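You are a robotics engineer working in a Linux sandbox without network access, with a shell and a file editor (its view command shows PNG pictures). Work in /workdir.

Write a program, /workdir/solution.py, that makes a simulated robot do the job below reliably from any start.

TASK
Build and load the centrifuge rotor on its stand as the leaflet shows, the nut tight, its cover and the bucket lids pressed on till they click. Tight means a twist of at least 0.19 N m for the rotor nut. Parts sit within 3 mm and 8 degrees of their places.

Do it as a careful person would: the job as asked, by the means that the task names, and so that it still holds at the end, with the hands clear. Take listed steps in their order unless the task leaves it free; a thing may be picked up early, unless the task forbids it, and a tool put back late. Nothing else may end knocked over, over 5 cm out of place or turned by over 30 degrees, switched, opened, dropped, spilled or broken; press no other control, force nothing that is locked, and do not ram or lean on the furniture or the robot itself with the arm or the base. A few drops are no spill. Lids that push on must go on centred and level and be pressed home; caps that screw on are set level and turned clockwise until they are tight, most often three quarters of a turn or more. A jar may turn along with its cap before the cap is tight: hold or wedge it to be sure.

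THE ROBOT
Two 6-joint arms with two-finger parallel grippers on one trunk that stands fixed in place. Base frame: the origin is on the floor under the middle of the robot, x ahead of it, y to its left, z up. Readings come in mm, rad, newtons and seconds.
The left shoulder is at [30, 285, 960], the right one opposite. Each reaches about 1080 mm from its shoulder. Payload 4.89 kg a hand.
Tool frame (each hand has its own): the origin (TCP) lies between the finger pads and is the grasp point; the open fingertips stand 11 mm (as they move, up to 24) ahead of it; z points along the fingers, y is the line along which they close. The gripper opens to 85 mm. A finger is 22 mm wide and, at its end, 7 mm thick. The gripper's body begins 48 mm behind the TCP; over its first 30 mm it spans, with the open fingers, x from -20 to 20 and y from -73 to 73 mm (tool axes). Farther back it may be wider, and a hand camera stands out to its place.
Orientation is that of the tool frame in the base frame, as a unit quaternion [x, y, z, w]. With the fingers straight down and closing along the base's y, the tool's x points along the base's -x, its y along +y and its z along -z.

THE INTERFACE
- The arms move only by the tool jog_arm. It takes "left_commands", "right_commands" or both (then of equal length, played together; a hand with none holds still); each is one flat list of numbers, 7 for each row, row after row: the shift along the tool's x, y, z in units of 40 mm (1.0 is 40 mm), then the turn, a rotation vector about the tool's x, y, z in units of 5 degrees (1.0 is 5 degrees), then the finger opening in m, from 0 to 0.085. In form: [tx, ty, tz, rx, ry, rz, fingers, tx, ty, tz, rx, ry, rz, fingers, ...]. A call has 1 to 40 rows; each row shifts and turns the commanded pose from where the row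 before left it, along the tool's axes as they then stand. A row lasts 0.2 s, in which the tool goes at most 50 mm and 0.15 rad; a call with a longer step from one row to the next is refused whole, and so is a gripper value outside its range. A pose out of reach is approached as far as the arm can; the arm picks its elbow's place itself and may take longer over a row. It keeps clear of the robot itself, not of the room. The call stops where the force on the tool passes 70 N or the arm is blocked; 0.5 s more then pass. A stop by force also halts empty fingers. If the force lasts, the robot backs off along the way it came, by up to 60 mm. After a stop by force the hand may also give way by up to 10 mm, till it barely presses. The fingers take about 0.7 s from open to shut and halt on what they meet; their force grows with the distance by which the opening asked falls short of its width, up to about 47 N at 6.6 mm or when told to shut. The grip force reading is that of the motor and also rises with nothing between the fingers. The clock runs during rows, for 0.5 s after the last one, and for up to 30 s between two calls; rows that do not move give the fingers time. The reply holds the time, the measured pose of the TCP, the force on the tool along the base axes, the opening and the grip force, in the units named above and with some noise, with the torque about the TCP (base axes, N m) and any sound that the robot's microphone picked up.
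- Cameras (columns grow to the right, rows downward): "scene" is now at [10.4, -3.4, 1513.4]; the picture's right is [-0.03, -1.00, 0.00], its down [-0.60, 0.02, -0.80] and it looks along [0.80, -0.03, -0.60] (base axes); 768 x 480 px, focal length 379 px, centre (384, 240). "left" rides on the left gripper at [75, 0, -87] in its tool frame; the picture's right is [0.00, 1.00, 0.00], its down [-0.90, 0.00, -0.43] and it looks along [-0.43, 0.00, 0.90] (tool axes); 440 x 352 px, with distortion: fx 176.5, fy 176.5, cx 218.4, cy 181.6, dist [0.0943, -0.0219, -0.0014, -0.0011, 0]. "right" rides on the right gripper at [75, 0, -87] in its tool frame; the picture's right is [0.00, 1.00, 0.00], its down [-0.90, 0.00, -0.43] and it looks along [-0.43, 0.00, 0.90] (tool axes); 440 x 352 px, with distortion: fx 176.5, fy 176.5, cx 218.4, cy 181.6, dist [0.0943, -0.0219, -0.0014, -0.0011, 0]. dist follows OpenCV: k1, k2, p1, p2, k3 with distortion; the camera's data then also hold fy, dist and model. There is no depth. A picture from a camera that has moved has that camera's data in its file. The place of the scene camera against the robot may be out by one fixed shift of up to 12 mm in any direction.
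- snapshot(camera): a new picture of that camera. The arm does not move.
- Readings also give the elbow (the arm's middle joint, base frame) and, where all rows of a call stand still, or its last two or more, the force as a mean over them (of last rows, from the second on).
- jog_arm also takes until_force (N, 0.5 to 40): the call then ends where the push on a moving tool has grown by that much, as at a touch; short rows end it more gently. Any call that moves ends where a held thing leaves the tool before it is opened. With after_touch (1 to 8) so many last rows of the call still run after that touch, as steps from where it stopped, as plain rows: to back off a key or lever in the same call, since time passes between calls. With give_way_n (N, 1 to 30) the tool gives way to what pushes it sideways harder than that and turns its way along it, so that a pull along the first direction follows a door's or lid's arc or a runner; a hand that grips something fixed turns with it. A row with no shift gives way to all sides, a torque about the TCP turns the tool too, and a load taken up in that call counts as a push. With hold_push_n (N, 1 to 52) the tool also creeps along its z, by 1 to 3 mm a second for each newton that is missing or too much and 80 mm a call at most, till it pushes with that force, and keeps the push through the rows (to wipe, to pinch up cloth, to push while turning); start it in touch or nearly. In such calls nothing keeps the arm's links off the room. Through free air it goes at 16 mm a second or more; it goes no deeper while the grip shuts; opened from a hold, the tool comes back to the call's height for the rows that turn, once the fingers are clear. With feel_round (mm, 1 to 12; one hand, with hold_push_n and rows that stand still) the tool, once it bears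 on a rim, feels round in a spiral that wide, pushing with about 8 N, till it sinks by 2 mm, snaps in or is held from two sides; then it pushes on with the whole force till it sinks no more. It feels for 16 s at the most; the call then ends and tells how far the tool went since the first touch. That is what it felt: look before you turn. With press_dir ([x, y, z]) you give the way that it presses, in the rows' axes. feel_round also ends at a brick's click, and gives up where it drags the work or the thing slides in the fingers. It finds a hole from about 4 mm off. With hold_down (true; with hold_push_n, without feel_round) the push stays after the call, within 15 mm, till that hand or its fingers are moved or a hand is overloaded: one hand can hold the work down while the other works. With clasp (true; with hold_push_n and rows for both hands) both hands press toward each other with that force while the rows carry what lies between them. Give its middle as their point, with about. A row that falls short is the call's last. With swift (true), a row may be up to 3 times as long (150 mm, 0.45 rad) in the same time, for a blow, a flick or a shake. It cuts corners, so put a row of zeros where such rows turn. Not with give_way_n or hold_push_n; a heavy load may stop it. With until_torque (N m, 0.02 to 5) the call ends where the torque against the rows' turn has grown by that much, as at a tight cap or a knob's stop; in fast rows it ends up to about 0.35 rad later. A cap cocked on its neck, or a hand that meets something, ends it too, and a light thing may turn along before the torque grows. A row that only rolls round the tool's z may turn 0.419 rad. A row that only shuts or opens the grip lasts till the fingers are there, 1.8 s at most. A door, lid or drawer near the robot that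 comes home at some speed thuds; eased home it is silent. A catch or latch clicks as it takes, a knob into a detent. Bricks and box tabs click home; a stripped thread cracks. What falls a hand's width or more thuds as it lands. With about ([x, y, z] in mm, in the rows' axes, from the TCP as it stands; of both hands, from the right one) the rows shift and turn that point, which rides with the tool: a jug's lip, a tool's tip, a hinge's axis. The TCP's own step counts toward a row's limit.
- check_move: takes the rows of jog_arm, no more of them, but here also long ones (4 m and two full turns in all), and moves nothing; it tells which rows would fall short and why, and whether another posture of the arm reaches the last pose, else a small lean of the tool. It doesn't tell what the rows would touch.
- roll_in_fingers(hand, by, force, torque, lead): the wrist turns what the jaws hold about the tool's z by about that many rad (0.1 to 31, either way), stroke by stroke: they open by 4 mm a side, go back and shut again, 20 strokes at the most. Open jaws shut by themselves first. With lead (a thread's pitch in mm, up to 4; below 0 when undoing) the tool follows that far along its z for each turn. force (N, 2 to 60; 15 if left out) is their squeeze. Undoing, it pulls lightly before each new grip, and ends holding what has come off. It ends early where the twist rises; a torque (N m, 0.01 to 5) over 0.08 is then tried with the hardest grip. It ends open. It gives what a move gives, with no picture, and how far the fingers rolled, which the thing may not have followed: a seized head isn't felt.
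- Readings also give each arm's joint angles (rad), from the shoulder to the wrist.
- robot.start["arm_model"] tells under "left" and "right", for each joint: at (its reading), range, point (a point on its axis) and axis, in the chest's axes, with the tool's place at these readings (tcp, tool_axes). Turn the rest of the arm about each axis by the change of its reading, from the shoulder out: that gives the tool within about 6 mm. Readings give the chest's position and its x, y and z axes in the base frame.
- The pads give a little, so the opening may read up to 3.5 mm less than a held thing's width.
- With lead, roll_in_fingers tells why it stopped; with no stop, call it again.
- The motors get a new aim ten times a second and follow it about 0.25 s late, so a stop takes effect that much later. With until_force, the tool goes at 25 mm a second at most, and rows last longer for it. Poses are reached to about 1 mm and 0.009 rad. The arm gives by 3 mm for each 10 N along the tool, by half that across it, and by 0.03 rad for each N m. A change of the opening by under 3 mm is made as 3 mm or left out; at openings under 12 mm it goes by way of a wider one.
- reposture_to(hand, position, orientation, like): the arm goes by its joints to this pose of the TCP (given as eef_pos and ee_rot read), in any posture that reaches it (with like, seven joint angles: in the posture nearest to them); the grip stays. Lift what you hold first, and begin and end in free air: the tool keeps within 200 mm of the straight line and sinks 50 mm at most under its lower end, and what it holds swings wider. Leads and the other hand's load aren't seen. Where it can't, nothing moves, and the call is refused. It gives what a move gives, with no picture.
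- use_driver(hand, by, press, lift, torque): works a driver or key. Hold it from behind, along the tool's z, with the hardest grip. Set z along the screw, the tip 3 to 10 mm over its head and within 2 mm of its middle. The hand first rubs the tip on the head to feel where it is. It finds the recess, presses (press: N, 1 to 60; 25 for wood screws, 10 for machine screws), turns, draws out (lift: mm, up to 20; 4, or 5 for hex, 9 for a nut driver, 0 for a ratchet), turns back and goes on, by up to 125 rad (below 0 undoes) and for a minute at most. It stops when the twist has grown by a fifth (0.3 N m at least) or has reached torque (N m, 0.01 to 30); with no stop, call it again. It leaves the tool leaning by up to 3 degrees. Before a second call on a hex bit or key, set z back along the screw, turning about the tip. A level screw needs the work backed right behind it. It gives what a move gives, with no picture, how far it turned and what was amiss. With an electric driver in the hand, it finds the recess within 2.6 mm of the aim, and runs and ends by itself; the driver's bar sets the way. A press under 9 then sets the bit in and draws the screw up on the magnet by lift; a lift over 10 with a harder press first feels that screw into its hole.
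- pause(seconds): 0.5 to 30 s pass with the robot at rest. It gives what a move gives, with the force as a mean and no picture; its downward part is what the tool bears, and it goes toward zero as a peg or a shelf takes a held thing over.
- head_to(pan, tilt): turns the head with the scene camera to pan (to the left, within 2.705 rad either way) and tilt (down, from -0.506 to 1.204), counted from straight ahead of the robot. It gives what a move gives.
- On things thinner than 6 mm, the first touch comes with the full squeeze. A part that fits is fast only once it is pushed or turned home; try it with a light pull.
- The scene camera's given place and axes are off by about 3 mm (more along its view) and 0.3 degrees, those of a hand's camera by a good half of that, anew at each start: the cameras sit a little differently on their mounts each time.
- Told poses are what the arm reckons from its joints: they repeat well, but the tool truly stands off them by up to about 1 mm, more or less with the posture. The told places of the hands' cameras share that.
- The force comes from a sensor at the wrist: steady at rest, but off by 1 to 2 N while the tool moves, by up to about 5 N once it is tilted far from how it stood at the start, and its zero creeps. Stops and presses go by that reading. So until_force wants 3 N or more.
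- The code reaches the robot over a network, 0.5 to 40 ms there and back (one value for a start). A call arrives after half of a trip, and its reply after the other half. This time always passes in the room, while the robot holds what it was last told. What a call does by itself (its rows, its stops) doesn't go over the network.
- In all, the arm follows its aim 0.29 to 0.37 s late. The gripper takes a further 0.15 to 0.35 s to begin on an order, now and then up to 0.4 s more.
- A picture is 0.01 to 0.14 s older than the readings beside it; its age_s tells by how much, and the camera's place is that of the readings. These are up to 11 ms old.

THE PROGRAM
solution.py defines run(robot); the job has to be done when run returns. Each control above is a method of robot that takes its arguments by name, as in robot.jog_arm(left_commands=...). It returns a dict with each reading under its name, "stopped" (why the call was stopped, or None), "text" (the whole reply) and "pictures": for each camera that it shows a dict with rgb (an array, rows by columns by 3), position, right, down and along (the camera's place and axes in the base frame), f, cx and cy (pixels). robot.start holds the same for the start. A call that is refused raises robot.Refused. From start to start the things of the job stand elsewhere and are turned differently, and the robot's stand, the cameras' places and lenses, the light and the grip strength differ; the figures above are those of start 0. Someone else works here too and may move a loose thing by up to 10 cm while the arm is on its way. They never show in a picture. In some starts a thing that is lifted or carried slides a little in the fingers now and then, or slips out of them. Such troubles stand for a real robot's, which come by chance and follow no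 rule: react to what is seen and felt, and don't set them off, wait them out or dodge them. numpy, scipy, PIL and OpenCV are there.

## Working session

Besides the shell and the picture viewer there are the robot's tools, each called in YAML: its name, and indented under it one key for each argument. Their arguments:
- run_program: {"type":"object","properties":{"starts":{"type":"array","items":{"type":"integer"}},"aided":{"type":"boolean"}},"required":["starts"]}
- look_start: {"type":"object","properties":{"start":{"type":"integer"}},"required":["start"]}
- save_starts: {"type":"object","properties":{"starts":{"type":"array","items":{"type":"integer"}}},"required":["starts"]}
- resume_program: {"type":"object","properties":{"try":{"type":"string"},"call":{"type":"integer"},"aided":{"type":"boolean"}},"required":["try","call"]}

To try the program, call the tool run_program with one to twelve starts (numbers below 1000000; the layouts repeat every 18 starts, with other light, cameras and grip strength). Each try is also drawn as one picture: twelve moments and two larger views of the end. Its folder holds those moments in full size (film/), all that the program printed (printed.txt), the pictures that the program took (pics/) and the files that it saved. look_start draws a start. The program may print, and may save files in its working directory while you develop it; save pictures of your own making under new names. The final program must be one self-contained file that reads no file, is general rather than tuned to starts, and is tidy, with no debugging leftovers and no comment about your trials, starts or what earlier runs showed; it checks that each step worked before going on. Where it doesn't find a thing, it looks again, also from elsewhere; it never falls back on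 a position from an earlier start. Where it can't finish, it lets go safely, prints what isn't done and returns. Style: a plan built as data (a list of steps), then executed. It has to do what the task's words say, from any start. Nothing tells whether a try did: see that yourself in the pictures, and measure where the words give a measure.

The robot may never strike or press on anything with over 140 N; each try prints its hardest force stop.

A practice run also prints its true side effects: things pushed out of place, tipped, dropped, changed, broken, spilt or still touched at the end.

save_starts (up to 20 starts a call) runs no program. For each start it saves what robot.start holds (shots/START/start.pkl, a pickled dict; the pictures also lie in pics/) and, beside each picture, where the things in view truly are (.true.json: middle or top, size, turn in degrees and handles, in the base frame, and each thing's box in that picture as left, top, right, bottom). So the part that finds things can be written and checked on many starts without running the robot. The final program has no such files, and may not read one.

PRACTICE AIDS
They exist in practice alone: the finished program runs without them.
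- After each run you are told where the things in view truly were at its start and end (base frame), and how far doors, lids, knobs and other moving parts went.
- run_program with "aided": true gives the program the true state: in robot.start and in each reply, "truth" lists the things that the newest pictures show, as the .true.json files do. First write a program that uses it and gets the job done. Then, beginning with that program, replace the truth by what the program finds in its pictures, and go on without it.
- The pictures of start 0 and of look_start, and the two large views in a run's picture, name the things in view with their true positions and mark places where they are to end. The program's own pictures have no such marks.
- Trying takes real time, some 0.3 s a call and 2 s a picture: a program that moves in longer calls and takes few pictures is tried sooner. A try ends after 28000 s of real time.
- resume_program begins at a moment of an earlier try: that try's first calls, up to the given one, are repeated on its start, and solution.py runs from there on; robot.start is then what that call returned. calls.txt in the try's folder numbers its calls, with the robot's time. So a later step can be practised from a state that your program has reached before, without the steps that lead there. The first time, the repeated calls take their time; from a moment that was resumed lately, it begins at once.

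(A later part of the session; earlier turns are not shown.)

```bash
cd /workdir && cat src/35_finding.py src/40_hand.py
```

```text
# ------------------------------------------------------------ finding things

STILL = np.zeros((1, 3))


@dataclass
class Sighting:
    pose: np.ndarray
    support: float
    count: int

    @property
    def weight(self):
        """How far the share of fitting edge points stands out from chance."""
        return (self.support - 0.35) * math.sqrt(self.count)

    @property
    def sure(self):
        return self.weight >= 3 or self.support >= 0.72


def fit_resting(view, shape, guess, turn=1e-3):
    """Fits a shape that rests near the guessed pose, and may be turned by about `turn` from it."""
    middle = apply(guess, shape.corners.mean(0))

    def place(v):
        return upright(middle + v[:3], v[3]) @ shifted(guess, -middle)

    fit = fit_edges(lambda v: [(view, view.pose, shape, place(v))], [8, 8, 0.4, turn], (3, 2, 1.5))
    return Sighting(place(fit.values), fit.support(), len(fit.borne[0]))


def has_colour(view, kind, at):
    _, inner, outer, _ = kind.mark
    tone, least = kind.colour
    pixels = view.project(apply(at, circle((inner + outer) / 2, kind.height, 24)))
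    pixels = pixels[view.shows(pixels, 1)]
    return len(pixels) >= 10 and np.median(view.colours(pixels) @ TONES[tone]) > least


def best_turn(view, shape, at, turns):
    """The pose, turned about its own axis by the one of these turns that fits the picture best."""
    return max((at @ pose(turn=(0, 0, turn)) for turn in turns), key=lambda p: best_shift(view, shape, p, STILL)[1])


def turn_to_pins(view, at, turns):
    """A bucket's pose, turned to where its pins show."""
    rough = best_turn(view, PINS, at, turns)
    fit = fit_edges(lambda v: [(view, view.pose, PINS, rough @ pose(turn=(0, 0, v[0])))], [3], (2, 1.5))
    return rough @ pose(turn=(0, 0, fit.values[0]))


def find_parts(view, kind, centre, half):
    """Parts of this kind that stand on the bench within `half` of `centre`, the surest first."""
    found = []
    for top in spots(view, kind.mark, centre + UP * (kind.raised + kind.height), half, kind.count + 10):
        guess = upright(top - UP * kind.height)
        if not has_colour(view, kind, guess):
            continue
        if kind.shape is ROTOR:
            sighting = fit_resting(view, ROTOR, best_turn(view, ROTOR, guess, range(0, 90, 2)), 10)
        else:
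            shift, _ = best_shift(view, kind.shape, guess, grid((8, 1), (8, 1), (0, 1)))
            sighting = fit_resting(view, kind.shape, shifted(guess, shift))
        if sighting.count >= 20 and sighting.support >= 0.5 and has_colour(view, kind, sighting.pose):
            if kind.shape is BUCKET:
                sighting.pose = turn_to_pins(view, sighting.pose, range(0, 180, 3))
            found.append(sighting)
    return sorted(found, key=lambda s: -s.support)


def has_patch(view, kind, at):
    least, radius, height = kind.patch
    pixels = view.project(apply(at, UP * height) + circle(radius / 3, 0, 12))
    pixels = pixels[view.shows(pixels, 1)]
    return len(pixels) >= 6 and np.percentile(view.colours(pixels) @ TONES[kind.colour[0]], 70) > least


def find_inverted(view, kind, centre, half):
    """Parts of this kind that stand on their head."""
    for top in spots(view, kind.mark, centre + UP * kind.height, half, kind.count + 4):
        guess = pose(top, (0, 180, 0))
        if has_patch(view, kind, guess):
            shift, _ = best_shift(view, kind.shape, guess, grid((10, 1), (10, 1), (0, 1)))
            yield fit_resting(view, kind.shape, shifted(guess, shift))


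def find_lying(view, kind, centre, half):
    """Parts of this kind that lie on their side, each both ways round."""
    _, radius, height = kind.patch
    lying = kind.lying(centre, 0)
    patch, shape = apply(lying, UP * height), kind.bare
    shifts = grid((radius // 4 * 2 + 4, 2), (radius // 4 * 2 + 4, 2), (0, 1))
    yaws = np.linspace(0, 360, 24 + int(kind.height / 5) * 2, endpoint=False)
    for spot in spots(view, (kind.colour[0], 0, radius, 1.3 * radius), patch, half, kind.count + 8):
        guesses = [upright(spot, yaw) @ shifted(lying, -patch) for yaw in yaws]
        if has_patch(view, kind, guesses[0]):
            tries = [best_shift(view, shape, guess, shifts) for guess in guesses]
            first = max(range(len(tries)), key=lambda k: tries[k][1])
            for k in (first, first - len(tries) // 2):
                yield fit_resting(view, shape, shifted(guesses[k], tries[k][0]), 10)


def find_fallen(view, kind, centre, half):
    sightings = [*find_lying(view, kind, centre, half)] if kind.patch else []
    if kind.patch and kind.height < 50:
        sightings += find_inverted(view, kind, centre, half)
    return [s for s in sightings if s.count >= 30 and s.support >= 0.5 and has_patch(view, kind, s.pose)
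            and view.shows(view.project(apply(s.pose, kind.shape.surface))).mean() > 0.8]


def find_near(view, kind, at):
    """A part that is still about where it was."""
    stands = tilt_of(at) < 20
    shape = kind.shape if stands else kind.bare
    shift, _ = best_shift(view, shape, at, grid((5, 1), (5, 1), (0, 1)))
    sighting = fit_resting(view, shape, shifted(at, shift), 1e-3 if stands and shape is not ROTOR else 4)
    sighting.pose[2, 3] = at[2, 3]
    coloured = has_colour(view, kind, sighting.pose) if stands else has_patch(view, kind, sighting.pose)
    return [sighting] if sighting.count >= 20 and sighting.support >= 0.5 and (coloured or sighting.weight > 5) else []


def find_stand(view, centre, half):
    """The stand, by its dark blue base plate."""
    colours, seen, places = from_above(view, centre + UP * 9, half, 4.0)
    navy = np.float32((colours[..., 2] > 1.2 * colours[..., 0]) & (colours[..., 2] < 0.8) & seen)
    share = cv2.blur(navy, (40, 40))
    guess = upright(places[np.unravel_index(np.argmax(share), share.shape)] - UP * 9)
    if share.max() < 0.3:
        return None
    shifts = grid((24, 2), (24, 2), (0, 1))
    tries = [(turned, *best_shift(view, STAND, turned, shifts))
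             for turned in (guess @ pose(turn=(0, 0, turn)) for turn in range(-45, 45, 3))]
    turned, shift, _ = max(tries, key=lambda t: t[2])
    sighting = fit_resting(view, STAND, shifted(turned, shift), 5)
    return sighting if sighting.support >= 0.35 else None


def fingers_in(views, mount):
    """A view that shows only the open fingertips, before the lightest ground that these views give."""
    view = copy.copy(views[0])
    view.smooth = np.max([v.smooth for v in views], axis=0)
    view.pose = mount
    row = round(view.project([0, 0, fingertip(OPEN)])[1])
    view.free = np.zeros_like(view.free)
    view.free[row - 22:row + 30] = 1
    return view


def calibrate(views, mount, stand):
    """Fits a hand camera's pose on the tool, and the stand's pose, to views of the stand and the fingertips."""
    fingers = fingers_in(views, mount)
    mount = shifted(mount, -best_shift(fingers, FINGERTIPS, np.eye(4), grid((6, 0.75), (6, 0.75), (6, 1.5)))[0])
    for view in views:
        view.pose = view.tool @ mount
    stand = shifted(stand, np.median([best_shift(v, STAND, stand, grid((24, 1.5), (24, 1.5), (6, 3)))[0] for v in views], 0))

    def unpack(v):
        return shifted(mount, v[:3]) @ pose(turn=v[3:6]), shifted(stand, v[6:9]) @ pose(turn=(0, 0, v[9]))

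    def layout(v):
        camera, place = unpack(v)
        return [(fingers, camera, FINGERTIPS, np.eye(4))] + [
            (view, view.tool @ camera, STAND, shifted(place, v[10 + 3 * k:13 + 3 * k])) for k, view in enumerate(views)]

    fit = fit_edges(layout, [3] * 3 + [0.4] * 3 + [10] * 3 + [3] + [0.8] * 3 * len(views), (6, 4, 3, 2, 1.5))
    return (*unpack(fit.values), fit.support())


def fit_held(view, kind, shape, grip, spread, spans):
    """Fits a part in the fingers; its pose is in the tool's frame."""
    about = pose(UP * fingertip(kind.width))

    def place(v):
        return about @ pose(v[:3], v[3:]) @ inverse(about) @ grip

    fit = fit_edges(lambda v: [(view, view.pose, shape, view.tool @ place(v))], spread, spans)
    return Sighting(place(fit.values), fit.support(), len(fit.borne[0]))


# ---------------------------------------------------------------------- arms

FINGERS_DOWN = pose(turn=(0, 180, 0))
CAMERA_IN_TOOL = np.array([75.0, 0.0, -87.0])
OPEN = 85.0
WRIST_RADIUS = 65.0


class Trouble(Exception):
    """Something did not go as it should."""


def tool_pose(at, heading, lean):
    """Fingers down and leaning toward `heading`, closing along a level line."""
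    return upright(at, heading) @ pose(turn=(0, -lean, 0)) @ FINGERS_DOWN


def heading_of(tool):
    return math.degrees(math.atan2(-tool[0, 1], tool[1, 1]))


def lean_of(tool):
    return 180 - tilt_of(tool)


def viewpoint(target, distance, heading, lean, off_axis=10.0):
    """The tool pose whose camera sees the target, `off_axis` degrees further from the fingers."""
    tool = tool_pose((0, 0, 0), heading, lean)
    a = math.radians(25.4 - off_axis)
    return shifted(tool, target - apply(tool, CAMERA_IN_TOOL + distance * np.array([-math.sin(a), 0, math.cos(a)])))


def between(a, b, step, turn):
    """Tool poses from a (left out) to b along a straight line. The heading never swings through the rear."""
    shift, swing = b[:3, 3] - a[:3, 3], heading_of(b) - heading_of(a)
    rest = turn_between(upright((0, 0, 0), swing) @ a, b)
    n = max(1, math.ceil(norm(shift) / step), math.ceil((abs(swing) + norm(rest)) / turn))
    return [upright(a[:3, 3] + shift * k / n, swing * k / n) @ shifted(a, -a[:3, 3]) @ pose(turn=rest * k / n)
            for k in range(1, n + 1)]


class Hand:
    """One arm with its gripper and camera. Moves are reckoned from the measured pose."""

    def __init__(self, robot, side, clicks):
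        self.robot, self.side, self.clicks = robot, side, clicks
        self.mirror = np.array([1, 1 if side == "left" else -1, 1])
        self.shoulder = np.add(robot.start["chest position"], robot.start["arm_model"][side]["point"][0])
        self.home = tool_pose(self.shoulder + self.mirror * [390, 30, 290], 0, 0)
        self.read(robot.start)
        self.mount = inverse(self.pose) @ View(robot.start["pictures"][side]).pose
        self.asked = min(self.opening, OPEN)
        self.load = None

    def read(self, reply):
        self.pose = pose(reply[self.side + "_eef_pos"], Rotation.from_quat(reply[self.side + "_ee_rot"]).as_rotvec(True))
        self.opening = reply[self.side + "_opening"]
        self.force = np.array(reply[self.side + "_wrist_force"])
        self.stopped = reply["stopped"]

    def call(self, control, **arguments):
        reply = getattr(self.robot, control)(**arguments)
        self.read(reply)
        for line in reply["text"].splitlines():
            self.clicks += re.findall(r"snap|pop", line) if line.startswith("heard") else []

    @property
    def place(self):
        return self.pose[:3, 3]

    @property
    def parked(self):
        return norm(self.place - self.home[:3, 3]) < 20

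    @property
    def holds(self):
        return self.load and self.opening > self.load.hold.width - 5 and "left the tool" not in (self.stopped or "")

    def posture(self, tool):
        """What the arm has to spare at a pose (mm of stretch, or degrees of a joint), and where its wrist joints are."""
        x, z = tool[:3, 0] * self.mirror, tool[:3, 2] * self.mirror
        wrist = (tool[:3, 3] - self.shoulder) * self.mirror - 242 * z
        out = math.sqrt(max(wrist[0] ** 2 + wrist[1] ** 2 - 134 ** 2, 1.0))
        pan = pose(turn=(0, 0, math.degrees(math.atan2(wrist[1], wrist[0]) + math.atan2(134, out))))[:3, :3]
        x, z = x @ pan, z @ pan
        bend, pitch = math.degrees(math.acos(np.clip(-z[1], -1, 1))), math.atan2(-z[0], -z[2])
        link = 100 * np.array([-math.cos(pitch), 0, math.sin(pitch)])
        stretch = math.hypot(out + link[0], wrist[2] + link[2])
        x = (pose(turn=(-bend, 0, 0)) @ pose(turn=(0, -math.degrees(pitch), 0)))[:3, :3] @ x
        roll = math.degrees(math.atan2(x[2], -x[0]))
        joints = self.shoulder + self.mirror * (wrist + np.array([0 * link, link, link + [0, 134, 0]]) @ pan.T)
        return min(816.5 - stretch, stretch - 300, 170 - abs(roll), 70 - abs(bend - 90)), joints

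    def slack(self, tool):
        return self.posture(tool)[0]

    def within_reach(self, tool):
        """The pose, drawn in toward the shoulder as far as the arm needs it."""
        inward = (self.shoulder - tool[:3, 3]) * [1, 1, 0]
        choices = (shifted(tool, inward / norm(inward) * by) for by in range(0, 150, 2))
        return next((choice for choice in choices if self.slack(choice) >= 3), tool)

    def bearing(self, place):
        return math.degrees(math.atan2(*(place - self.shoulder)[1::-1]))

    def jog(self, poses, still=2, **options):
        """One row to each pose, then rows at rest. Tells whether all of them ran."""
        rows, last = [], self.pose
        for tool in list(poses) + [None] * still:
            tool = last if tool is None else tool
            rows.append([*(inverse(last) @ tool)[:3, 3] / 40, *turn_between(last, tool) / 5, self.asked / 1000])
            last = tool
        for first in range(0, len(rows), 40):
            flat = [float(v) for row in rows[first:first + 40] for v in row]
            self.call("jog_arm", **{self.side + "_commands": flat}, **options)
            if self.load and not self.holds:
                raise Trouble("it has slipped out of the fingers")
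            if self.stopped:
                return False
        return True

    def move(self, *waypoints, step=35.0, turn=6.0, still=2, **options):
        poses = [self.pose]
        for waypoint in waypoints:
            poses += between(poses[-1], waypoint, step, turn)
        return self.jog(poses[1:], still, **options)

    def rise(self, by, step=8.0):
        self.move(self.within_reach(shifted(self.pose, UP * by)), step=step)

    def trim(self, goal):
        """Takes out what the arm is left off its goal in free air."""
        for _ in range(2):
            if norm(goal[:3, 3] - self.place) > 0.8 or norm(turn_between(self.pose, goal)) > 0.5:
                self.move(goal, step=5)

    def push_down(self, force, rows=10, **options):
        self.jog([], rows, hold_push_n=force, press_dir=[float(v) for v in -self.pose[2, :3]], **options)

    def set_fingers(self, opening):
        self.asked = float(np.clip(opening, 0, OPEN))
        self.jog([], still=1)

    def look(self):
        view = View(self.robot.snapshot(camera=self.side)["pictures"][self.side])
        view.pose = self.pose @ self.mount
        view.tool = self.pose
        return view.without([(gripper(round(self.opening)), self.pose)])
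```

```bash
cd /workdir && cat src/45_holds.py src/50_bench.py
```

```text
# ------------------------------------------------------------- holding parts

@dataclass(frozen=True, eq=False)
class Hold:
    """A way to hold a part: the tool's pose in the part's frame, and the width between the pads."""
    tool: np.ndarray
    width: float

    @property
    def opening(self):
        """With this the fingers pass over the part."""
        return min(OPEN, round(self.width) + 16)


def end_hold(end, width, height, lean):
    """From one end, with the fingertips `height` short of the other and the part's axis running through the pads."""
    across = math.copysign(min(abs(lean) / 3, width / 5.5), lean)
    height += (11 - abs(across)) * math.sin(math.radians(abs(lean)))
    return Hold(end @ tool_pose(UP * height, 0, lean) @ pose((-across, 0, -fingertip(width))), width)


def top_holds(kind, leans):
    return [end_hold(np.eye(4), kind.width, kind.grip_height, lean) for lean in leans]


def all_holds(kind):
    """From the top, from the foot and from the side, for a part that has to be moved or turned over first."""
    if kind.shape is ROTOR:
        return top_holds(kind, kind.leans)
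    foot = kind.shape.corners[kind.shape.corners[:, 2] <= 20]
    width = 2 * np.hypot(foot[:, 0], foot[:, 1]).max()
    leans = (-58, -52, -46, -30, -15, 0, 15, 30, 36, 42)
    return (top_holds(kind, leans)
            + [end_hold(pose(UP * kind.height, (0, 180, 0)), width, max(kind.height - 20, 2), lean) for lean in leans]
            + [Hold(tool_pose(UP * min(kind.height / 2, 25), 0, lean) @ pose(UP * (7 - fingertip(width))), width)
               for lean in (-110, -90, -70, 70, 90, 110)])


@dataclass(eq=False)
class Thing:
    kind: Kind
    pose: np.ndarray
    state: str            # "unsure", "loose", "held" or "fitted"
    weight: float = 0     # of the best sighting of it
    support: float = 0
    studied: bool = False  # whether it has been looked at from the side, where it now is

    @property
    def place(self):
        return self.pose[:3, 3]

    @property
    def middle(self):
        return apply(self.pose, UP * self.kind.height / 2)

    @property
    def stands(self):
        return tilt_of(self.pose) < 20

    @property
    def vague(self):
        """Whether it takes a look from the side to tell which way it points."""
        return not self.studied and (self.kind.shape is BUCKET or not self.stands)

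    @property
    def points(self):
        return apply(self.pose, self.kind.shape.surface)

    @property
    def posts(self):
        if not self.stands:
            return posts_under(self.points)
        return posts_at(self.pose, self.kind.posts + RACK_POSTS * bool(self.kind.raised and self.state == "loose"))


@dataclass(eq=False)
class Move:
    """How a hand takes a thing and brings it to a goal."""
    hand: Hand
    thing: Thing
    hold: Hold
    spin: float         # of the hold about the thing's axis
    goal: np.ndarray
    setting: np.ndarray  # the tool's pose at the goal
    merit: float
    grip: np.ndarray = None   # the thing's pose in the tool's frame, as last seen
    taken: np.ndarray = None  # the same, as seen just after it was lifted or had slid

    @property
    def taking(self):
        return spun(self.thing.pose, self.spin) @ self.hold.tool


# ----------------------------------------------------------------- the bench

def spins(kind, at):
    """The turns about a part's axis at which it can be gripped."""
    if 45 < tilt_of(at) < 135:
        return 0, 180
    return range(0, 360, 90 if kind.shape is ROTOR else 10)


def best(moves):
    return max(moves, key=lambda move: move.merit, default=None)


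class Bench:
    """What is known about where the stand and the parts are, and how the hands can get at them."""

    def __init__(self, stand, hands):
        self.stand, self.hands = stand, hands
        self.things = []
        self.rack = np.zeros((0, 4))  # posts for the parts of the rack that have been emptied
        self.failures = []            # tool poses at which something went wrong
        self.upset = set()            # the kinds of which a part may have fallen over

    def having(self, state, kind=None):
        return [thing for thing in self.things if thing.state == state and kind in (None, thing.kind)]

    def missing(self, kind):
        return kind.count > sum(thing.kind is kind and thing.state != "unsure" for thing in self.things)

    def forget(self, *things):
        self.things = [thing for thing in self.things if thing not in things]

    def below(self, place):
        return np.array([place[0], place[1], self.stand[2, 3]])

    def fitted(self, name, near):
        return min(self.having("fitted", KINDS[name]), key=lambda t: norm(t.place - near[:3, 3]))

    def seat(self, kind, fork=None):
        """Where a part belongs: on the spindle, or in the fork that points this many quarter turns round."""
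        if fork is None:
            return self.stand @ pose(UP * kind.seat)
        rotor = self.fitted("rotor", self.stand)
        yaw = yaw_of(self.stand) + 90 * fork
        yaw += wrap(yaw_of(rotor.pose) - yaw, 90)
        seat = upright(self.below(rotor.place), yaw) @ pose((FORK_RADIUS, 0, kind.seat))
        if kind.onto:
            seat[:2, 3] = self.fitted(kind.onto, seat).place[:2]
        return seat

    def built(self, but=None):
        """The shapes and poses of the stand and of what is on it."""
        return [(STAND, self.stand)] + [(t.kind.shape, t.pose) for t in self.having("fitted") if t is not but]

    def posts(self, but=None, wider=0):
        """All obstacles but one thing, with loose things taken as `wider` than they are."""
        rows = [posts_at(self.stand, STAND_POSTS + LEAFLET_POSTS), self.rack]
        rows += [thing.posts for thing in self.having("fitted") if thing is not but]
        rows += [thing.posts + [0, 0, 0, wider] for thing in self.having("loose") if thing is not but]
        return np.vstack(rows)

    # ---- reading pictures

    def sight(self, view, focus=None):
        """Fits the stand, the rotor and one more fitted thing to a view, and notes how they sit.

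        Tells by how much the whole seems shifted in this view, and how well the last of them fitted.
        """
        things = [t for t in self.having("fitted") if t.kind.shape is ROTOR and t is not focus] + [focus] * bool(focus)
        views = [view.behind(self.built()[1:])] + [view.behind(self.built(but=thing)) for thing in things]
        spread = [1.5, 1.5, 1]
        for thing in things:
            spread += [0.3, 0.3, 0.3, 2] if thing.kind.shape is ROTOR else [1.5, 1.5, 0.3, 1e-3]

        def poses(v):
            return [spun(shifted(t.pose, own[:3]), own[3]) for t, own in zip(things, v[3:].reshape(-1, 4))]

        def layout(v):
            shapes = [STAND] + [thing.kind.seated for thing in things]
            return [(part, view.pose, shape, shifted(at, v[:3]))
                    for part, shape, at in zip(views, shapes, [self.stand] + poses(v))]

        fit = fit_edges(layout, spread, (4, 3, 2, 1.5))
        for thing, at in zip(things, poses(fit.values)):
            if thing.kind.shape is ROTOR:
                at[:3, 3] = thing.place
            thing.pose = at
        return fit.values[:3], fit.support(slice(-1, None))

    def take_in(self, view, centre, half, expected=None):
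        """Notes the loose parts that a view shows around a place on the bench, and returns them."""
        view = view.without(self.built())
        wanted = {kind: kind.count - len(self.having("fitted", kind) + self.having("held", kind)) for kind in KINDS.values()}
        sightings = [(sighting.weight, kind, sighting) for kind in wanted if wanted[kind]
                     for sighting in find_parts(view, kind, centre, half)]
        sightings += [(0.9 * sighting.weight, kind, sighting) for kind in self.upset if wanted[kind]
                      for sighting in find_fallen(view, kind, centre, half)]
        if expected:
            sightings += [((1.5 if expected.studied else 1) * sighting.weight, expected.kind, sighting)
                          for sighting in find_near(view, expected.kind, expected.pose)]
        covered, seen = np.zeros_like(view.free), []
        for _, kind, sighting in sorted(sightings, key=lambda entry: -entry[0]):
            ahead, aside, _ = apply(inverse(self.stand), apply(sighting.pose, UP * kind.height / 2))
            mask = view.mask(kind.bare, sighting.pose)
            if not wanted[kind] or ahead > 260 or max(abs(ahead), abs(aside)) < 80 or (mask & covered).sum() > 0.5 * mask.sum():
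                continue
            wanted[kind] -= 1
            covered |= mask
            seen.append(self.note(kind, sighting))
        return seen

    def note(self, kind, sighting):
        seen = Thing(kind, sighting.pose, "unsure")
        known = self.having("loose", kind) + self.having("unsure", kind)
        thing = min(known, key=lambda t: norm(t.middle - seen.middle), default=None)
        if thing is None or norm(thing.middle - seen.middle) > 28:
            thing = seen
            self.things.append(thing)
        if kind.period and thing.stands and seen.stands:
            seen.pose = spun(seen.pose, kind.period * round((yaw_of(thing.pose) - yaw_of(seen.pose)) / kind.period))
        if sighting.weight >= 0.85 * thing.weight:
            thing.studied &= norm(thing.middle - seen.middle) < 6 and norm(turn_between(thing.pose, seen.pose)) < 12
            thing.pose, thing.weight, thing.support = seen.pose, sighting.weight, sighting.support
        if sighting.sure:
            thing.state = "loose"
        return thing

    # ---- planning

    def merit(self, hand, tool, opening, lift, posts):
        """How good a tool pose is, if the arm can reach it from above and touches nothing there."""
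        slack, joints = hand.posture(tool)
        awry = abs(wrap(heading_of(tool) - hand.bearing(tool[:3, 3])))
        across = (self.stand[1, 3] - tool[1, 3]) * hand.mirror[1]
        if slack < 4 or lean_of(tool) > 64 or awry > 125 or across > 260 or hand.slack(shifted(tool, UP * lift)) < 4:
            return None
        if apply(tool, gripper(opening).corners)[:, 2].min() < self.stand[2, 3] + 1:
            return None
        near = posts[np.linalg.norm(posts[:, :2] - tool[:2, 3], axis=1) - posts[:, 3] < 190]
        room = min(clearance(joints, posts) - WRIST_RADIUS, clearance(apply(tool, gripper(opening).surface), near))
        if room < 2:
            return None
        failed = sum(norm((tool - other)[:2, 3]) < 25 and norm(turn_between(tool, other)) < 20 for other in self.failures)
        return min(room, 12) + min(slack, 20) / 5 - lean_of(tool) / 8 - awry / 15 - 1.5 * hand.parked - 6 * failed

    def reaches(self, hand, thing, hold, at, lift):
        """The spins with which a hand can hold a thing at a pose, each with its merit."""
        posts = self.posts(but=thing)
        merits = {spin: self.merit(hand, spun(at, spin) @ hold.tool, hold.opening, lift, posts)
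                  for spin in spins(thing.kind, at)}
        return {spin: merit for spin, merit in merits.items() if merit is not None}

    def moves(self, thing, holds, goals, entry=0.0, period=0):
        """The best way for each hand and hold to bring a thing to each of these goals."""
        for hand, hold in itertools.product(self.hands, holds):
            takings = self.reaches(hand, thing, hold, thing.pose, thing.kind.lift)
            for goal in goals if takings else ():
                settings = self.reaches(hand, thing, hold, goal, entry + HOVER)
                pairs = [(a + b, first, second) for first, a in takings.items() for second, b in settings.items()
                         if not period or (second - first) % period == 0]
                if pairs:
                    merit, first, second = max(pairs)
                    merit += 10 * thing.support - norm(goal[:3, 3] - thing.place) / 100
                    yield Move(hand, thing, hold, first, goal, spun(goal, second) @ hold.tool, merit)

    def moves_to_seat(self, thing, seat):
        kind = thing.kind
        holds = top_holds(kind, kind.leans) if thing.stands or not kind.period else []
        return self.moves(thing, holds, [seat], kind.entry, kind.period)

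    def free_spots(self, thing):
        """A few clear places on the bench, none far from a thing."""
        places = apply(self.stand, grid((105, 35), (560, 35), (0, 1)) - [70, 0, 0])
        room = distances(places, self.posts(but=thing))[0].min(1)
        cost = np.linalg.norm(places - thing.middle, axis=1) - 5 * room.clip(0, 110)
        spots = []
        for place in places[np.argsort(cost)]:
            if len(spots) < 6 and all(norm(place - other) > 90 for other in spots):
                spots.append(place)
        return spots

    def move_aside(self, thing, seat):
        """A move to a free spot from which a thing gets on toward the seat."""
        kind, posts = thing.kind, self.posts(but=thing)
        spots = self.free_spots(thing)
        standing = [upright(spot) for spot in spots if not kind.raised]
        lying = [kind.lying(spot, yaw) for spot in spots for yaw in range(0, 360, 45) if kind.shape is not ROTOR]
        for goals in (standing, lying):
            goals = [goal for goal in goals if clearance(apply(goal, kind.shape.surface), posts) > 20]
            for move in sorted(self.moves(thing, all_holds(kind), goals), key=lambda m: -m.merit)[:40]:
                if seat is None or self.gets_on(thing, move.goal, seat):
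                    return move
        return None

    def gets_on(self, thing, at, seat):
        """Whether a thing, if it were at this pose, could be taken to the seat or be stood up."""
        was, thing.pose = thing.pose, at
        upright_there = [] if thing.stands or thing.kind.raised else [upright(self.below(thing.middle))]
        gets = any(self.moves_to_seat(thing, seat)) or any(self.moves(thing, all_holds(thing.kind), upright_there))
        thing.pose = was
        return gets

    def next_move(self, kind, seat):
        """The move that gets a part of this kind on toward the seat; a fallen one comes first."""
        things = self.having("loose", kind)
        for group in ([t for t in things if not t.stands], [t for t in things if t.stands]):
            move = best(move for thing in group for move in self.moves_to_seat(thing, seat))
            for thing in group:
                move = move or self.move_aside(thing, seat)
            if move:
                return move
        return None

    def make_room(self, kind):
        """A move that takes a neighbour away from the parts of this kind."""
        things = self.having("loose", kind)
        apart = {other: min(norm(other.middle - thing.middle) for thing in things) for other in self.having("loose")
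                 if things and other.kind is not kind and not (other.kind.raised and other.stands)}
        moves = (self.move_aside(other, None) for other in sorted(apart, key=apart.get) if apart[other] < 110)
        return next(filter(None, moves), None)

    def viewpoints(self, thing, headings, leans):
        """Merit, hand and tool pose for each clear, close look at a thing."""
        posts = self.posts(but=thing)
        target = thing.middle + UP * 15 * thing.stands
        for hand, heading, lean, distance in itertools.product(self.hands, headings, leans, (165, 200, 240)):
            tool = viewpoint(target, distance, heading, lean)
            merit = self.merit(hand, tool, OPEN, 0, self.posts(wider=10))
            ray = np.linspace(target, apply(tool, CAMERA_IN_TOOL), 30)
            if merit is not None:
                yield merit + min(clearance(ray, posts), 15) - distance / 15, hand, tool
```

```bash
cd /workdir && head -c 28000 src/60_job.py
```

```text
# ------------------------------------------------------------------- the job

WORK_AREA = np.array([800.0, 0.0, 900.0])
STAND_VIEWS = {"left": ((-25, 15), (-65, 25), (10, 30)), "right": ((30, 20), (65, 28), (0, 32))}
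# Where a hand looks from: the tool's place beside the stand, its heading and its lean.
SURVEY = {"left": (((-50, 250, 230), 0, 5), ((-120, 30, 200), 0, 0)),
          "right": (((40, -300, 260), 5, 15), ((-80, -280, 260), 0, 0))}
SEARCH = {"left": (((-170, 300, 200), 0, 0), ((-120, 560, 230), 10, 0), ((70, 480, 230), 0, 20),
                   ((80, 130, 230), -40, 22), ((-10, 170, 220), -80, 15)),
          "right": (((-190, -130, 200), 0, 0), ((-190, -400, 200), 0, 0), ((-120, -660, 230), -10, 0),
                    ((60, -560, 230), 0, 20), ((70, -110, 230), 40, 25), ((-20, -90, 220), 80, 18))}
# What is tried when a part does not go in: a shift along the heading, one across it, and a turn.
NUDGES = ((0, 0, 0), (0, 0, 4), (0, 0, -4), (1.5, 0, 0), (-1.5, 0, 0), (0, 1.5, 0), (0, -1.5, 0), (3, 0, 0), (-3, 0, 0))
# How far a part in the fingers is expected to be shifted along, and turned about, the tool's axes.
FIRM, ASKEW = (1.5, 0.3, 0.4, 0.2, 0.7, 0.2), (3, 0.5, 3, 1, 6, 1)
ATTEMPTS = 16


def headroom(tool, hold, points):
    """How far the tool has to rise for its fingertips to be clear of these points."""
    tips = apply(tool, [(x, 0, fingertip(hold.width)) for x in (-11, 11)])
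    return UP * (points[:, 2].max() - tips[:, 2].min() + 22)


class Job:
    def __init__(self, robot):
        self.robot = robot
        self.clicks = []
        self.hands = [Hand(robot, side, self.clicks) for side in ("left", "right")]
        self.bench = None
        self.move = None           # the one that is under way
        self.lost_at = None        # where a part went missing that has not been looked for yet
        self.maybe_seated = False  # whether the present step's part may be on its seat already

    # ---- getting about

    def travel(self, hand, goal):
        """Takes the other hand out of the way, and this one to the goal."""
        for other in self.hands:
            if other is not hand and not other.parked:
                self.go(other, other.home)
        self.go(hand, goal)

    def go(self, hand, goal):
        """Up, across over all that is in the way, and down to the goal."""
        outline = gripper(round(hand.asked or hand.opening)).surface
        if hand.load:
            outline = np.vstack([outline, apply(hand.load.grip, hand.load.thing.kind.shape.surface)])
        height = max(hand.place[2], goal[2, 3])
        if self.bench:
            posts = np.vstack([self.bench.posts(wider=30), [*self.bench.stand[:3, 3], 2000]])
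            for tool in [hand.pose] + between(hand.pose, goal, 20, 6):
                rise = max(rise_over(apply(tool, outline), posts, 15), rise_over(hand.posture(tool)[1], posts, WRIST_RADIUS))
                height = max(height, tool[2, 3] + rise)
        corners = [hand.pose] + [shifted(end, UP * (height - end[2, 3])) for end in (hand.pose, goal)] + [goal]
        path = []
        for a, b in zip(corners, corners[1:]):
            path += [hand.within_reach(tool) for tool in between(a, b, 25 if hand.load else 36, 6.5) + [b]]
        steps = [tool for a, b in zip([hand.pose] + path, path) for tool in between(a, b, 45, 8)]
        if not hand.jog(steps):
            raise Trouble(f"the {hand.side} arm was stopped on its way: {hand.stopped}")
        if norm(path[-1][:3, 3] - hand.place) > 8 or norm(turn_between(path[-1], hand.pose)) > 4:
            raise Trouble(f"the {hand.side} arm did not get where it was sent")

    # ---- looking round

    def get_ready(self):
        for hand in self.hands:
            self.go(hand, hand.home)
        self.robot.head_to(pan=0, tilt=0.6)
        stand = find_stand(View(self.robot.snapshot(camera="scene")["pictures"]["scene"]), WORK_AREA, 400)
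        self.bench = Bench(stand.pose, self.hands)
        stands = []
        for hand in reversed(self.hands):
            views = []
            for heading, lean in STAND_VIEWS[hand.side]:
                self.travel(hand, viewpoint(self.bench.stand[:3, 3] + UP * 50, 220, heading, lean, 5))
                views.append(hand.look())
            hand.mount, stand, support = calibrate(views, hand.mount, self.bench.stand)
            stands.append([*stand[:3, 3], yaw_of(stand)])
            self.bench.stand = upright(np.mean(stands, 0)[:3], np.mean(stands, 0)[3])
            for station in SURVEY[hand.side]:
                self.look_from(hand, *station)

    def look_from(self, hand, offset, heading, lean):
        hand.asked = OPEN
        self.travel(hand, tool_pose(self.bench.stand[:3, 3] + offset, heading, lean))
        self.bench.take_in(hand.look(), self.bench.below(hand.place), 330)

    def search(self, kind):
        """Looks for a missing part from further and further places, and then closely at whatever might be it."""
        bench = self.bench
        bench.upset.add(kind)
        bench.forget(*bench.having("unsure", kind))
        near = (0, 0, 0) if self.lost_at is None else self.lost_at - bench.stand[:3, 3]
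        self.lost_at = None
        stations = [(hand, station) for hand in self.hands for station in SURVEY[hand.side] + SEARCH[hand.side]]
        for hand, station in sorted(stations, key=lambda pair: norm(np.subtract(pair[1][0], near)[:2]) + 150 * pair[0].parked):
            if bench.missing(kind):
                self.look_from(hand, *station)
        for thing in sorted(bench.having("unsure", kind), key=lambda t: -t.weight)[:5]:
            if bench.missing(kind):
                with suppress(Trouble):
                    self.study(thing)
        if not bench.having("loose", kind) and bench.having("unsure", kind):
            max(bench.having("unsure", kind), key=lambda t: (t.studied, t.weight)).state = "loose"

    def find_again(self, hand, thing):
        view = hand.look()
        thing.weight = 0
        if thing not in self.bench.take_in(view, self.bench.below(thing.middle), 130, thing):
            self.bench.forget(thing)
            raise Trouble(f"the {thing.kind.name} is not where it was")
        return view

    def study(self, thing):
        """Looks at a thing from the side: a bucket with one of its pins facing the camera, a lying part across its axis."""
        for _ in range(3):
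            before = thing.pose
            yaw = math.degrees(math.atan2(*before[1::-1, 0 if thing.stands else 2]))
            headings = [yaw + side + off for side in (-90, 90) for off in (-12, 0, 12)]
            choices = [*self.bench.viewpoints(thing, headings, (20, 28, 36) if thing.stands else (0, 12, 24))]
            choices = choices or [*self.bench.viewpoints(thing, range(-90, 91, 30), (0, 15, 30, 45))]
            if not choices:
                break
            _, hand, tool = max(choices, key=lambda choice: choice[0])
            hand.asked = OPEN
            self.travel(hand, tool)
            view = self.find_again(hand, thing)
            if thing.stands and thing.kind.shape is BUCKET:
                thing.pose = turn_to_pins(view, thing.pose, range(-90, 90, 3))
            if norm(turn_between(before, thing.pose)) < 12:
                break
        thing.studied = True

    # ---- taking a part

    def fetch(self, kind, seat):
        """Takes a part of this kind in hand, ready to be set on the seat."""
        bench = self.bench
        for _ in range(12):
            if self.lost_at is not None or not bench.having("loose", kind):
                self.search(kind)
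            move = bench.next_move(kind, seat)
            vague = [thing for thing in ([move.thing] if move else bench.having("loose", kind)) if thing.vague]
            if vague:
                self.study(vague[0])
                continue
            move = self.move = move or bench.make_room(kind)
            if move is None:
                break
            self.take(move)
            if move.goal is seat:
                return move
            self.put_down(move.hand, move.goal, move.setting)
        bench.forget(*bench.having("loose", kind))
        raise Trouble("none is found that the fingers can get at")

    def take(self, move):
        hand, thing, hold, kind = move.hand, move.thing, move.hold, move.thing.kind
        planned, was_vague = move.taking, thing.vague
        hand.asked = hold.opening
        above = headroom(planned, hold, thing.points)
        self.travel(hand, shifted(planned, above))
        self.find_again(hand, thing)
        goal = move.taking
        if thing.vague and not was_vague or norm(turn_between(planned, goal)) > 20:
            raise Trouble(f"the {kind.name} is not as it was")
        if self.bench.merit(hand, goal, hold.opening, kind.lift, self.bench.posts(but=thing) - [0, 0, 0, 1]) is None:
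            raise Trouble(f"there is no room for the fingers beside the {kind.name}")
        hand.move(shifted(goal, above), step=10)
        if not hand.move(goal, step=5, until_force=8):
            hand.move(shifted(goal, above), step=10)
            raise Trouble(f"the fingers met something beside the {kind.name}")
        hand.trim(goal)
        hand.set_fingers(0)
        if abs(hand.opening - hold.width + 0.5) > 3:
            hand.set_fingers(hold.opening)
            hand.move(shifted(goal, above), step=10)
            raise Trouble(f"the fingers missed the {kind.name}")
        if kind.raised and thing.stands:
            self.bench.rack = np.vstack([self.bench.rack, posts_at(thing.pose, RACK_POSTS)])
        move.taken = move.grip = inverse(hand.pose) @ thing.pose
        move.grip[1, 3] -= apply(move.grip, UP * kind.height / 2)[1]
        hand.load, thing.state = move, "held"
        hand.move(shifted(hand.pose, UP * 8), step=3, still=0)
        hand.rise(kind.lift - 8, step=12)
        self.check_grip(hand, hand.look())
        move.taken = move.grip

    def check_grip(self, hand, view):
        """Measures how the part sits in the fingers, and whether it has slid down in them."""
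        move, kind = hand.load, hand.load.thing.kind
        shape = kind.shape if move.thing.stands else kind.bare
        if not hand.holds:
            raise Trouble("it has slipped out of the fingers")
        at = view.tool @ move.taken
        held = fit_held(view, kind, shape, move.taken, FIRM, (4, 2, 1.5))
        sunk, _ = best_shift(view, shape, at, grid((0, 1), (0, 1), (6, 0.5)) - UP * 5)
        guesses = [(sunk, FIRM, 0)] if sunk[2] < -2.5 else []
        if held.support < 0.55:
            guesses += [(best_shift(view, shape, at, grid((8, 1), (0, 1), (8, 1)) @ view.tool[:3, :3].T)[0], ASKEW, 0.1)]
        for shift, spread, margin in guesses:
            slid = fit_held(view, kind, shape, inverse(view.tool) @ shifted(at, shift), spread, (4, 3, 2, 1.5))
            if slid.support > held.support + margin:
                held, move.taken = slid, slid.pose
        if held.support < 0.35:
            raise Trouble("it sits askew in the fingers")
        move.grip = held.pose
        return held

    # ---- setting it down

    def over(self, hand, seat, height, tool=None, period=0):
        """The pose, about as turned as `tool`, that holds the part this far over a seat."""
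        grip = hand.load.grip
        spin = yaw_of(inverse(seat) @ (hand.pose if tool is None else tool) @ grip)
        return spun(shifted(seat, UP * height), spin - wrap(spin, period) if period else spin) @ inverse(grip)

    def height_over(self, hand, seat):
        return apply(hand.pose, hand.load.grip[:3, 3])[2] - seat[2, 3]

    def put_down(self, hand, place, tool):
        """Sets the part in hand down loose."""
        thing = hand.load.thing
        self.travel(hand, self.over(hand, place, thing.kind.lift / 2, tool))
        hand.move(self.over(hand, place, -4, tool), step=4, until_force=5)
        self.let_go(hand.load)
        thing.pose, thing.state, thing.weight, thing.studied = place, "loose", 0, False

    def let_go(self, move):
        hand = move.hand
        hand.load = None
        hand.set_fingers(move.hold.opening)
        hand.rise(headroom(move.setting, move.hold, apply(move.goal, move.thing.kind.shape.corners))[2])

    def line_up(self, hand, step):
        """Brings the part over its seat, by pictures that show them both. Returns the seat as they show it."""
        kind = step.kind
        for _ in range(3):
            view = hand.look()
            self.check_grip(hand, view)
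            receiver = kind.onto and self.bench.fitted(kind.onto, self.bench.seat(kind, step.fork))
            shift, _ = self.bench.sight(view.without([(kind.shape, view.tool @ hand.load.grip)]), receiver)
            seat = shifted(self.bench.seat(kind, step.fork), shift)
            goal = self.over(hand, seat, kind.entry + HOVER, period=kind.period)
            if norm((goal[:3, 3] - hand.place) * [1, 1, 0.5]) < 4:
                break
            hand.trim(goal)
        goal = self.over(hand, seat, kind.entry + 5, period=kind.period)
        hand.move(goal, step=5)
        hand.trim(goal)
        return seat

    def lower(self, hand, seat):
        """Lowers the part onto its seat, giving way sideways and trying round about. Tells whether it went."""
        kind, free = hand.load.thing.kind, hand.force
        axes = upright((0, 0, 0), heading_of(hand.pose))
        for forward, sideways, turn in NUDGES:
            if turn and not kind.period:
                continue
            aim = spun(shifted(seat, apply(axes, (forward, sideways, 0))), turn)
            for _ in range(4):
                hand.move(*(self.over(hand, aim, height, period=kind.period)
                            for height in (self.height_over(hand, aim) - 0.1, kind.short)),
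                          step=2.2, still=0, until_force=4 if kind.shape is NUT else 6)
                hand.jog([], still=2)
                height, push = self.height_over(hand, seat), (hand.force - free) * [1, 1, 0]
                if height < kind.enough:
                    return True
                if norm(push) < 1.5:
                    break
                aim = shifted(aim, push / norm(push) * min(1.2, 0.3 * norm(push)))
            hand.rise(5, step=3)
        return False

    def bring(self, step):
        """Fetches the step's part and holds it on its seat."""
        kind = step.kind
        move = self.fetch(kind, self.bench.seat(kind, step.fork))
        hand = move.hand
        self.maybe_seated = True
        for _ in range(2):
            self.travel(hand, self.over(hand, move.goal, kind.entry + HOVER, move.setting, kind.period))
            move.goal = self.line_up(hand, step)
            if self.lower(hand, move.goal):
                return move
        raise Trouble("it does not go onto its seat")

    def find_seated(self, step):
        """If the step's part is on its seat, puts the open fingers round it."""
        thing = Thing(step.kind, self.bench.seat(step.kind, step.fork), "fitted")
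        move = best(self.bench.moves(thing, top_holds(step.kind, step.kind.leans), [thing.pose]))
        hand = move.hand
        hand.asked = move.hold.opening
        self.travel(hand, shifted(move.setting, headroom(move.setting, move.hold, thing.points)))
        if not self.is_seated(move, step):
            self.maybe_seated = False
            return None
        self.bench.forget(thing)
        move.goal, move.setting = thing.pose, shifted(move.setting, thing.place - move.goal[:3, 3])
        hand.move(shifted(move.setting, UP * max(step.kind.short, 0)), step=4, until_force=6)
        return move

    def is_seated(self, move, step):
        """Looks whether the part is on its seat, and if so notes it as fitted."""
        thing = move.thing
        seat = thing.pose = self.bench.seat(step.kind, step.fork)
        thing.state = "fitted"
        self.bench.forget(thing)
        self.bench.things.append(thing)
        _, support = self.bench.sight(move.hand.look(), thing)
        if support < 0.45 or norm(thing.place - seat[:3, 3]) > 5:
            self.bench.forget(thing)
        return thing in self.bench.things

    # ---- the ways of making a part fast

    def screw_on(self, move):
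        hand = move.hand
        hand.load = None
        for _ in range(4):
            hand.call("roll_in_fingers", hand=hand.side, by=31, force=20, torque=0.3, lead=1.25)
            if hand.stopped:
                break
        tight = "twist" in (hand.stopped or "")
        self.let_go(move)
        if not tight:
            raise Trouble("it does not get tight")

    def press_on(self, move):
        hand = move.hand
        self.let_go(move)
        hand.set_fingers(0)
        edge = apply(hand.pose, (min(9.5, 3 * lean_of(hand.pose)), 0, fingertip(0)))
        touching = shifted(hand.pose, apply(move.goal, UP * move.thing.kind.height) - edge)
        hand.move(shifted(touching, UP * 8), step=5)
        hand.trim(shifted(touching, UP * 8))
        hand.move(shifted(touching, UP * -3), step=1.2, still=0, until_force=4)
        for force in (15, 30, 45, 52):
            if force < 50 or self.clicks[-1:] != ["snap"]:
                hand.push_down(force)
        hand.push_down(2)
        hand.move(shifted(touching, UP * 20), step=5)
        if self.clicks[-1:] != ["snap"]:
            raise Trouble("it has not clicked")

    # ---- the steps

    def carry_out(self, step):
        self.move, self.maybe_seated = None, False
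        self.clicks.clear()
        for attempt in range(ATTEMPTS):
            try:
                if attempt:
                    self.recover()
                return self.fit(step)
            except Trouble as trouble:
                print(f"{step.part}: {trouble}")
                self.bench.upset.add(step.kind)
        raise Trouble(f"the {step.part} could not be fitted")

    def fit(self, step):
        move = (self.maybe_seated and self.find_seated(step)) or self.bring(step)
        try:
            step.means(self, move)
        finally:
            self.bench.forget(move.thing)
        if not self.is_seated(move, step):
            self.lost_at = move.goal[:3, 3]
            raise Trouble("it is not seen on its seat")

    def recover(self):
        """Empties the hand after a trouble, and notes what not to try in the same way again."""
        move, self.move = self.move, None
        if move is None:
            return
        hand = move.hand
        if hand.load:
            hand.call("pause", seconds=1)
        if hand.load and not hand.holds:
            hand.load, self.lost_at = None, hand.place
            self.bench.forget(move.thing)
            return
        self.bench.failures.append(hand.pose if hand.load else move.taking)
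        if hand.load:
            self.move, self.maybe_seated = move, False
            self.put_down(hand, move.thing.pose, move.taking)
            self.move = None


@dataclass(frozen=True)
class Step:
    part: str
    means: callable
    fork: int = None

    @property
    def kind(self):
        return KINDS[self.part]


FORKS = (0, 1, 3, 2)  # the far ones first
PLAN = [Step("rotor", Job.let_go), Step("washer", Job.let_go), Step("nut", Job.screw_on), Step("cover", Job.press_on),
        *(Step("bucket", Job.let_go, fork) for fork in FORKS),
        *(Step("sleeve", Job.let_go, fork) for fork in FORKS),
        *(Step("tube", Job.let_go, fork) for fork in FORKS),
        *(Step("lid", Job.press_on, fork) for fork in FORKS)]


def run(robot):
    job = Job(robot)
    job.get_ready()
    for step in PLAN:
        job.carry_out(step)
```

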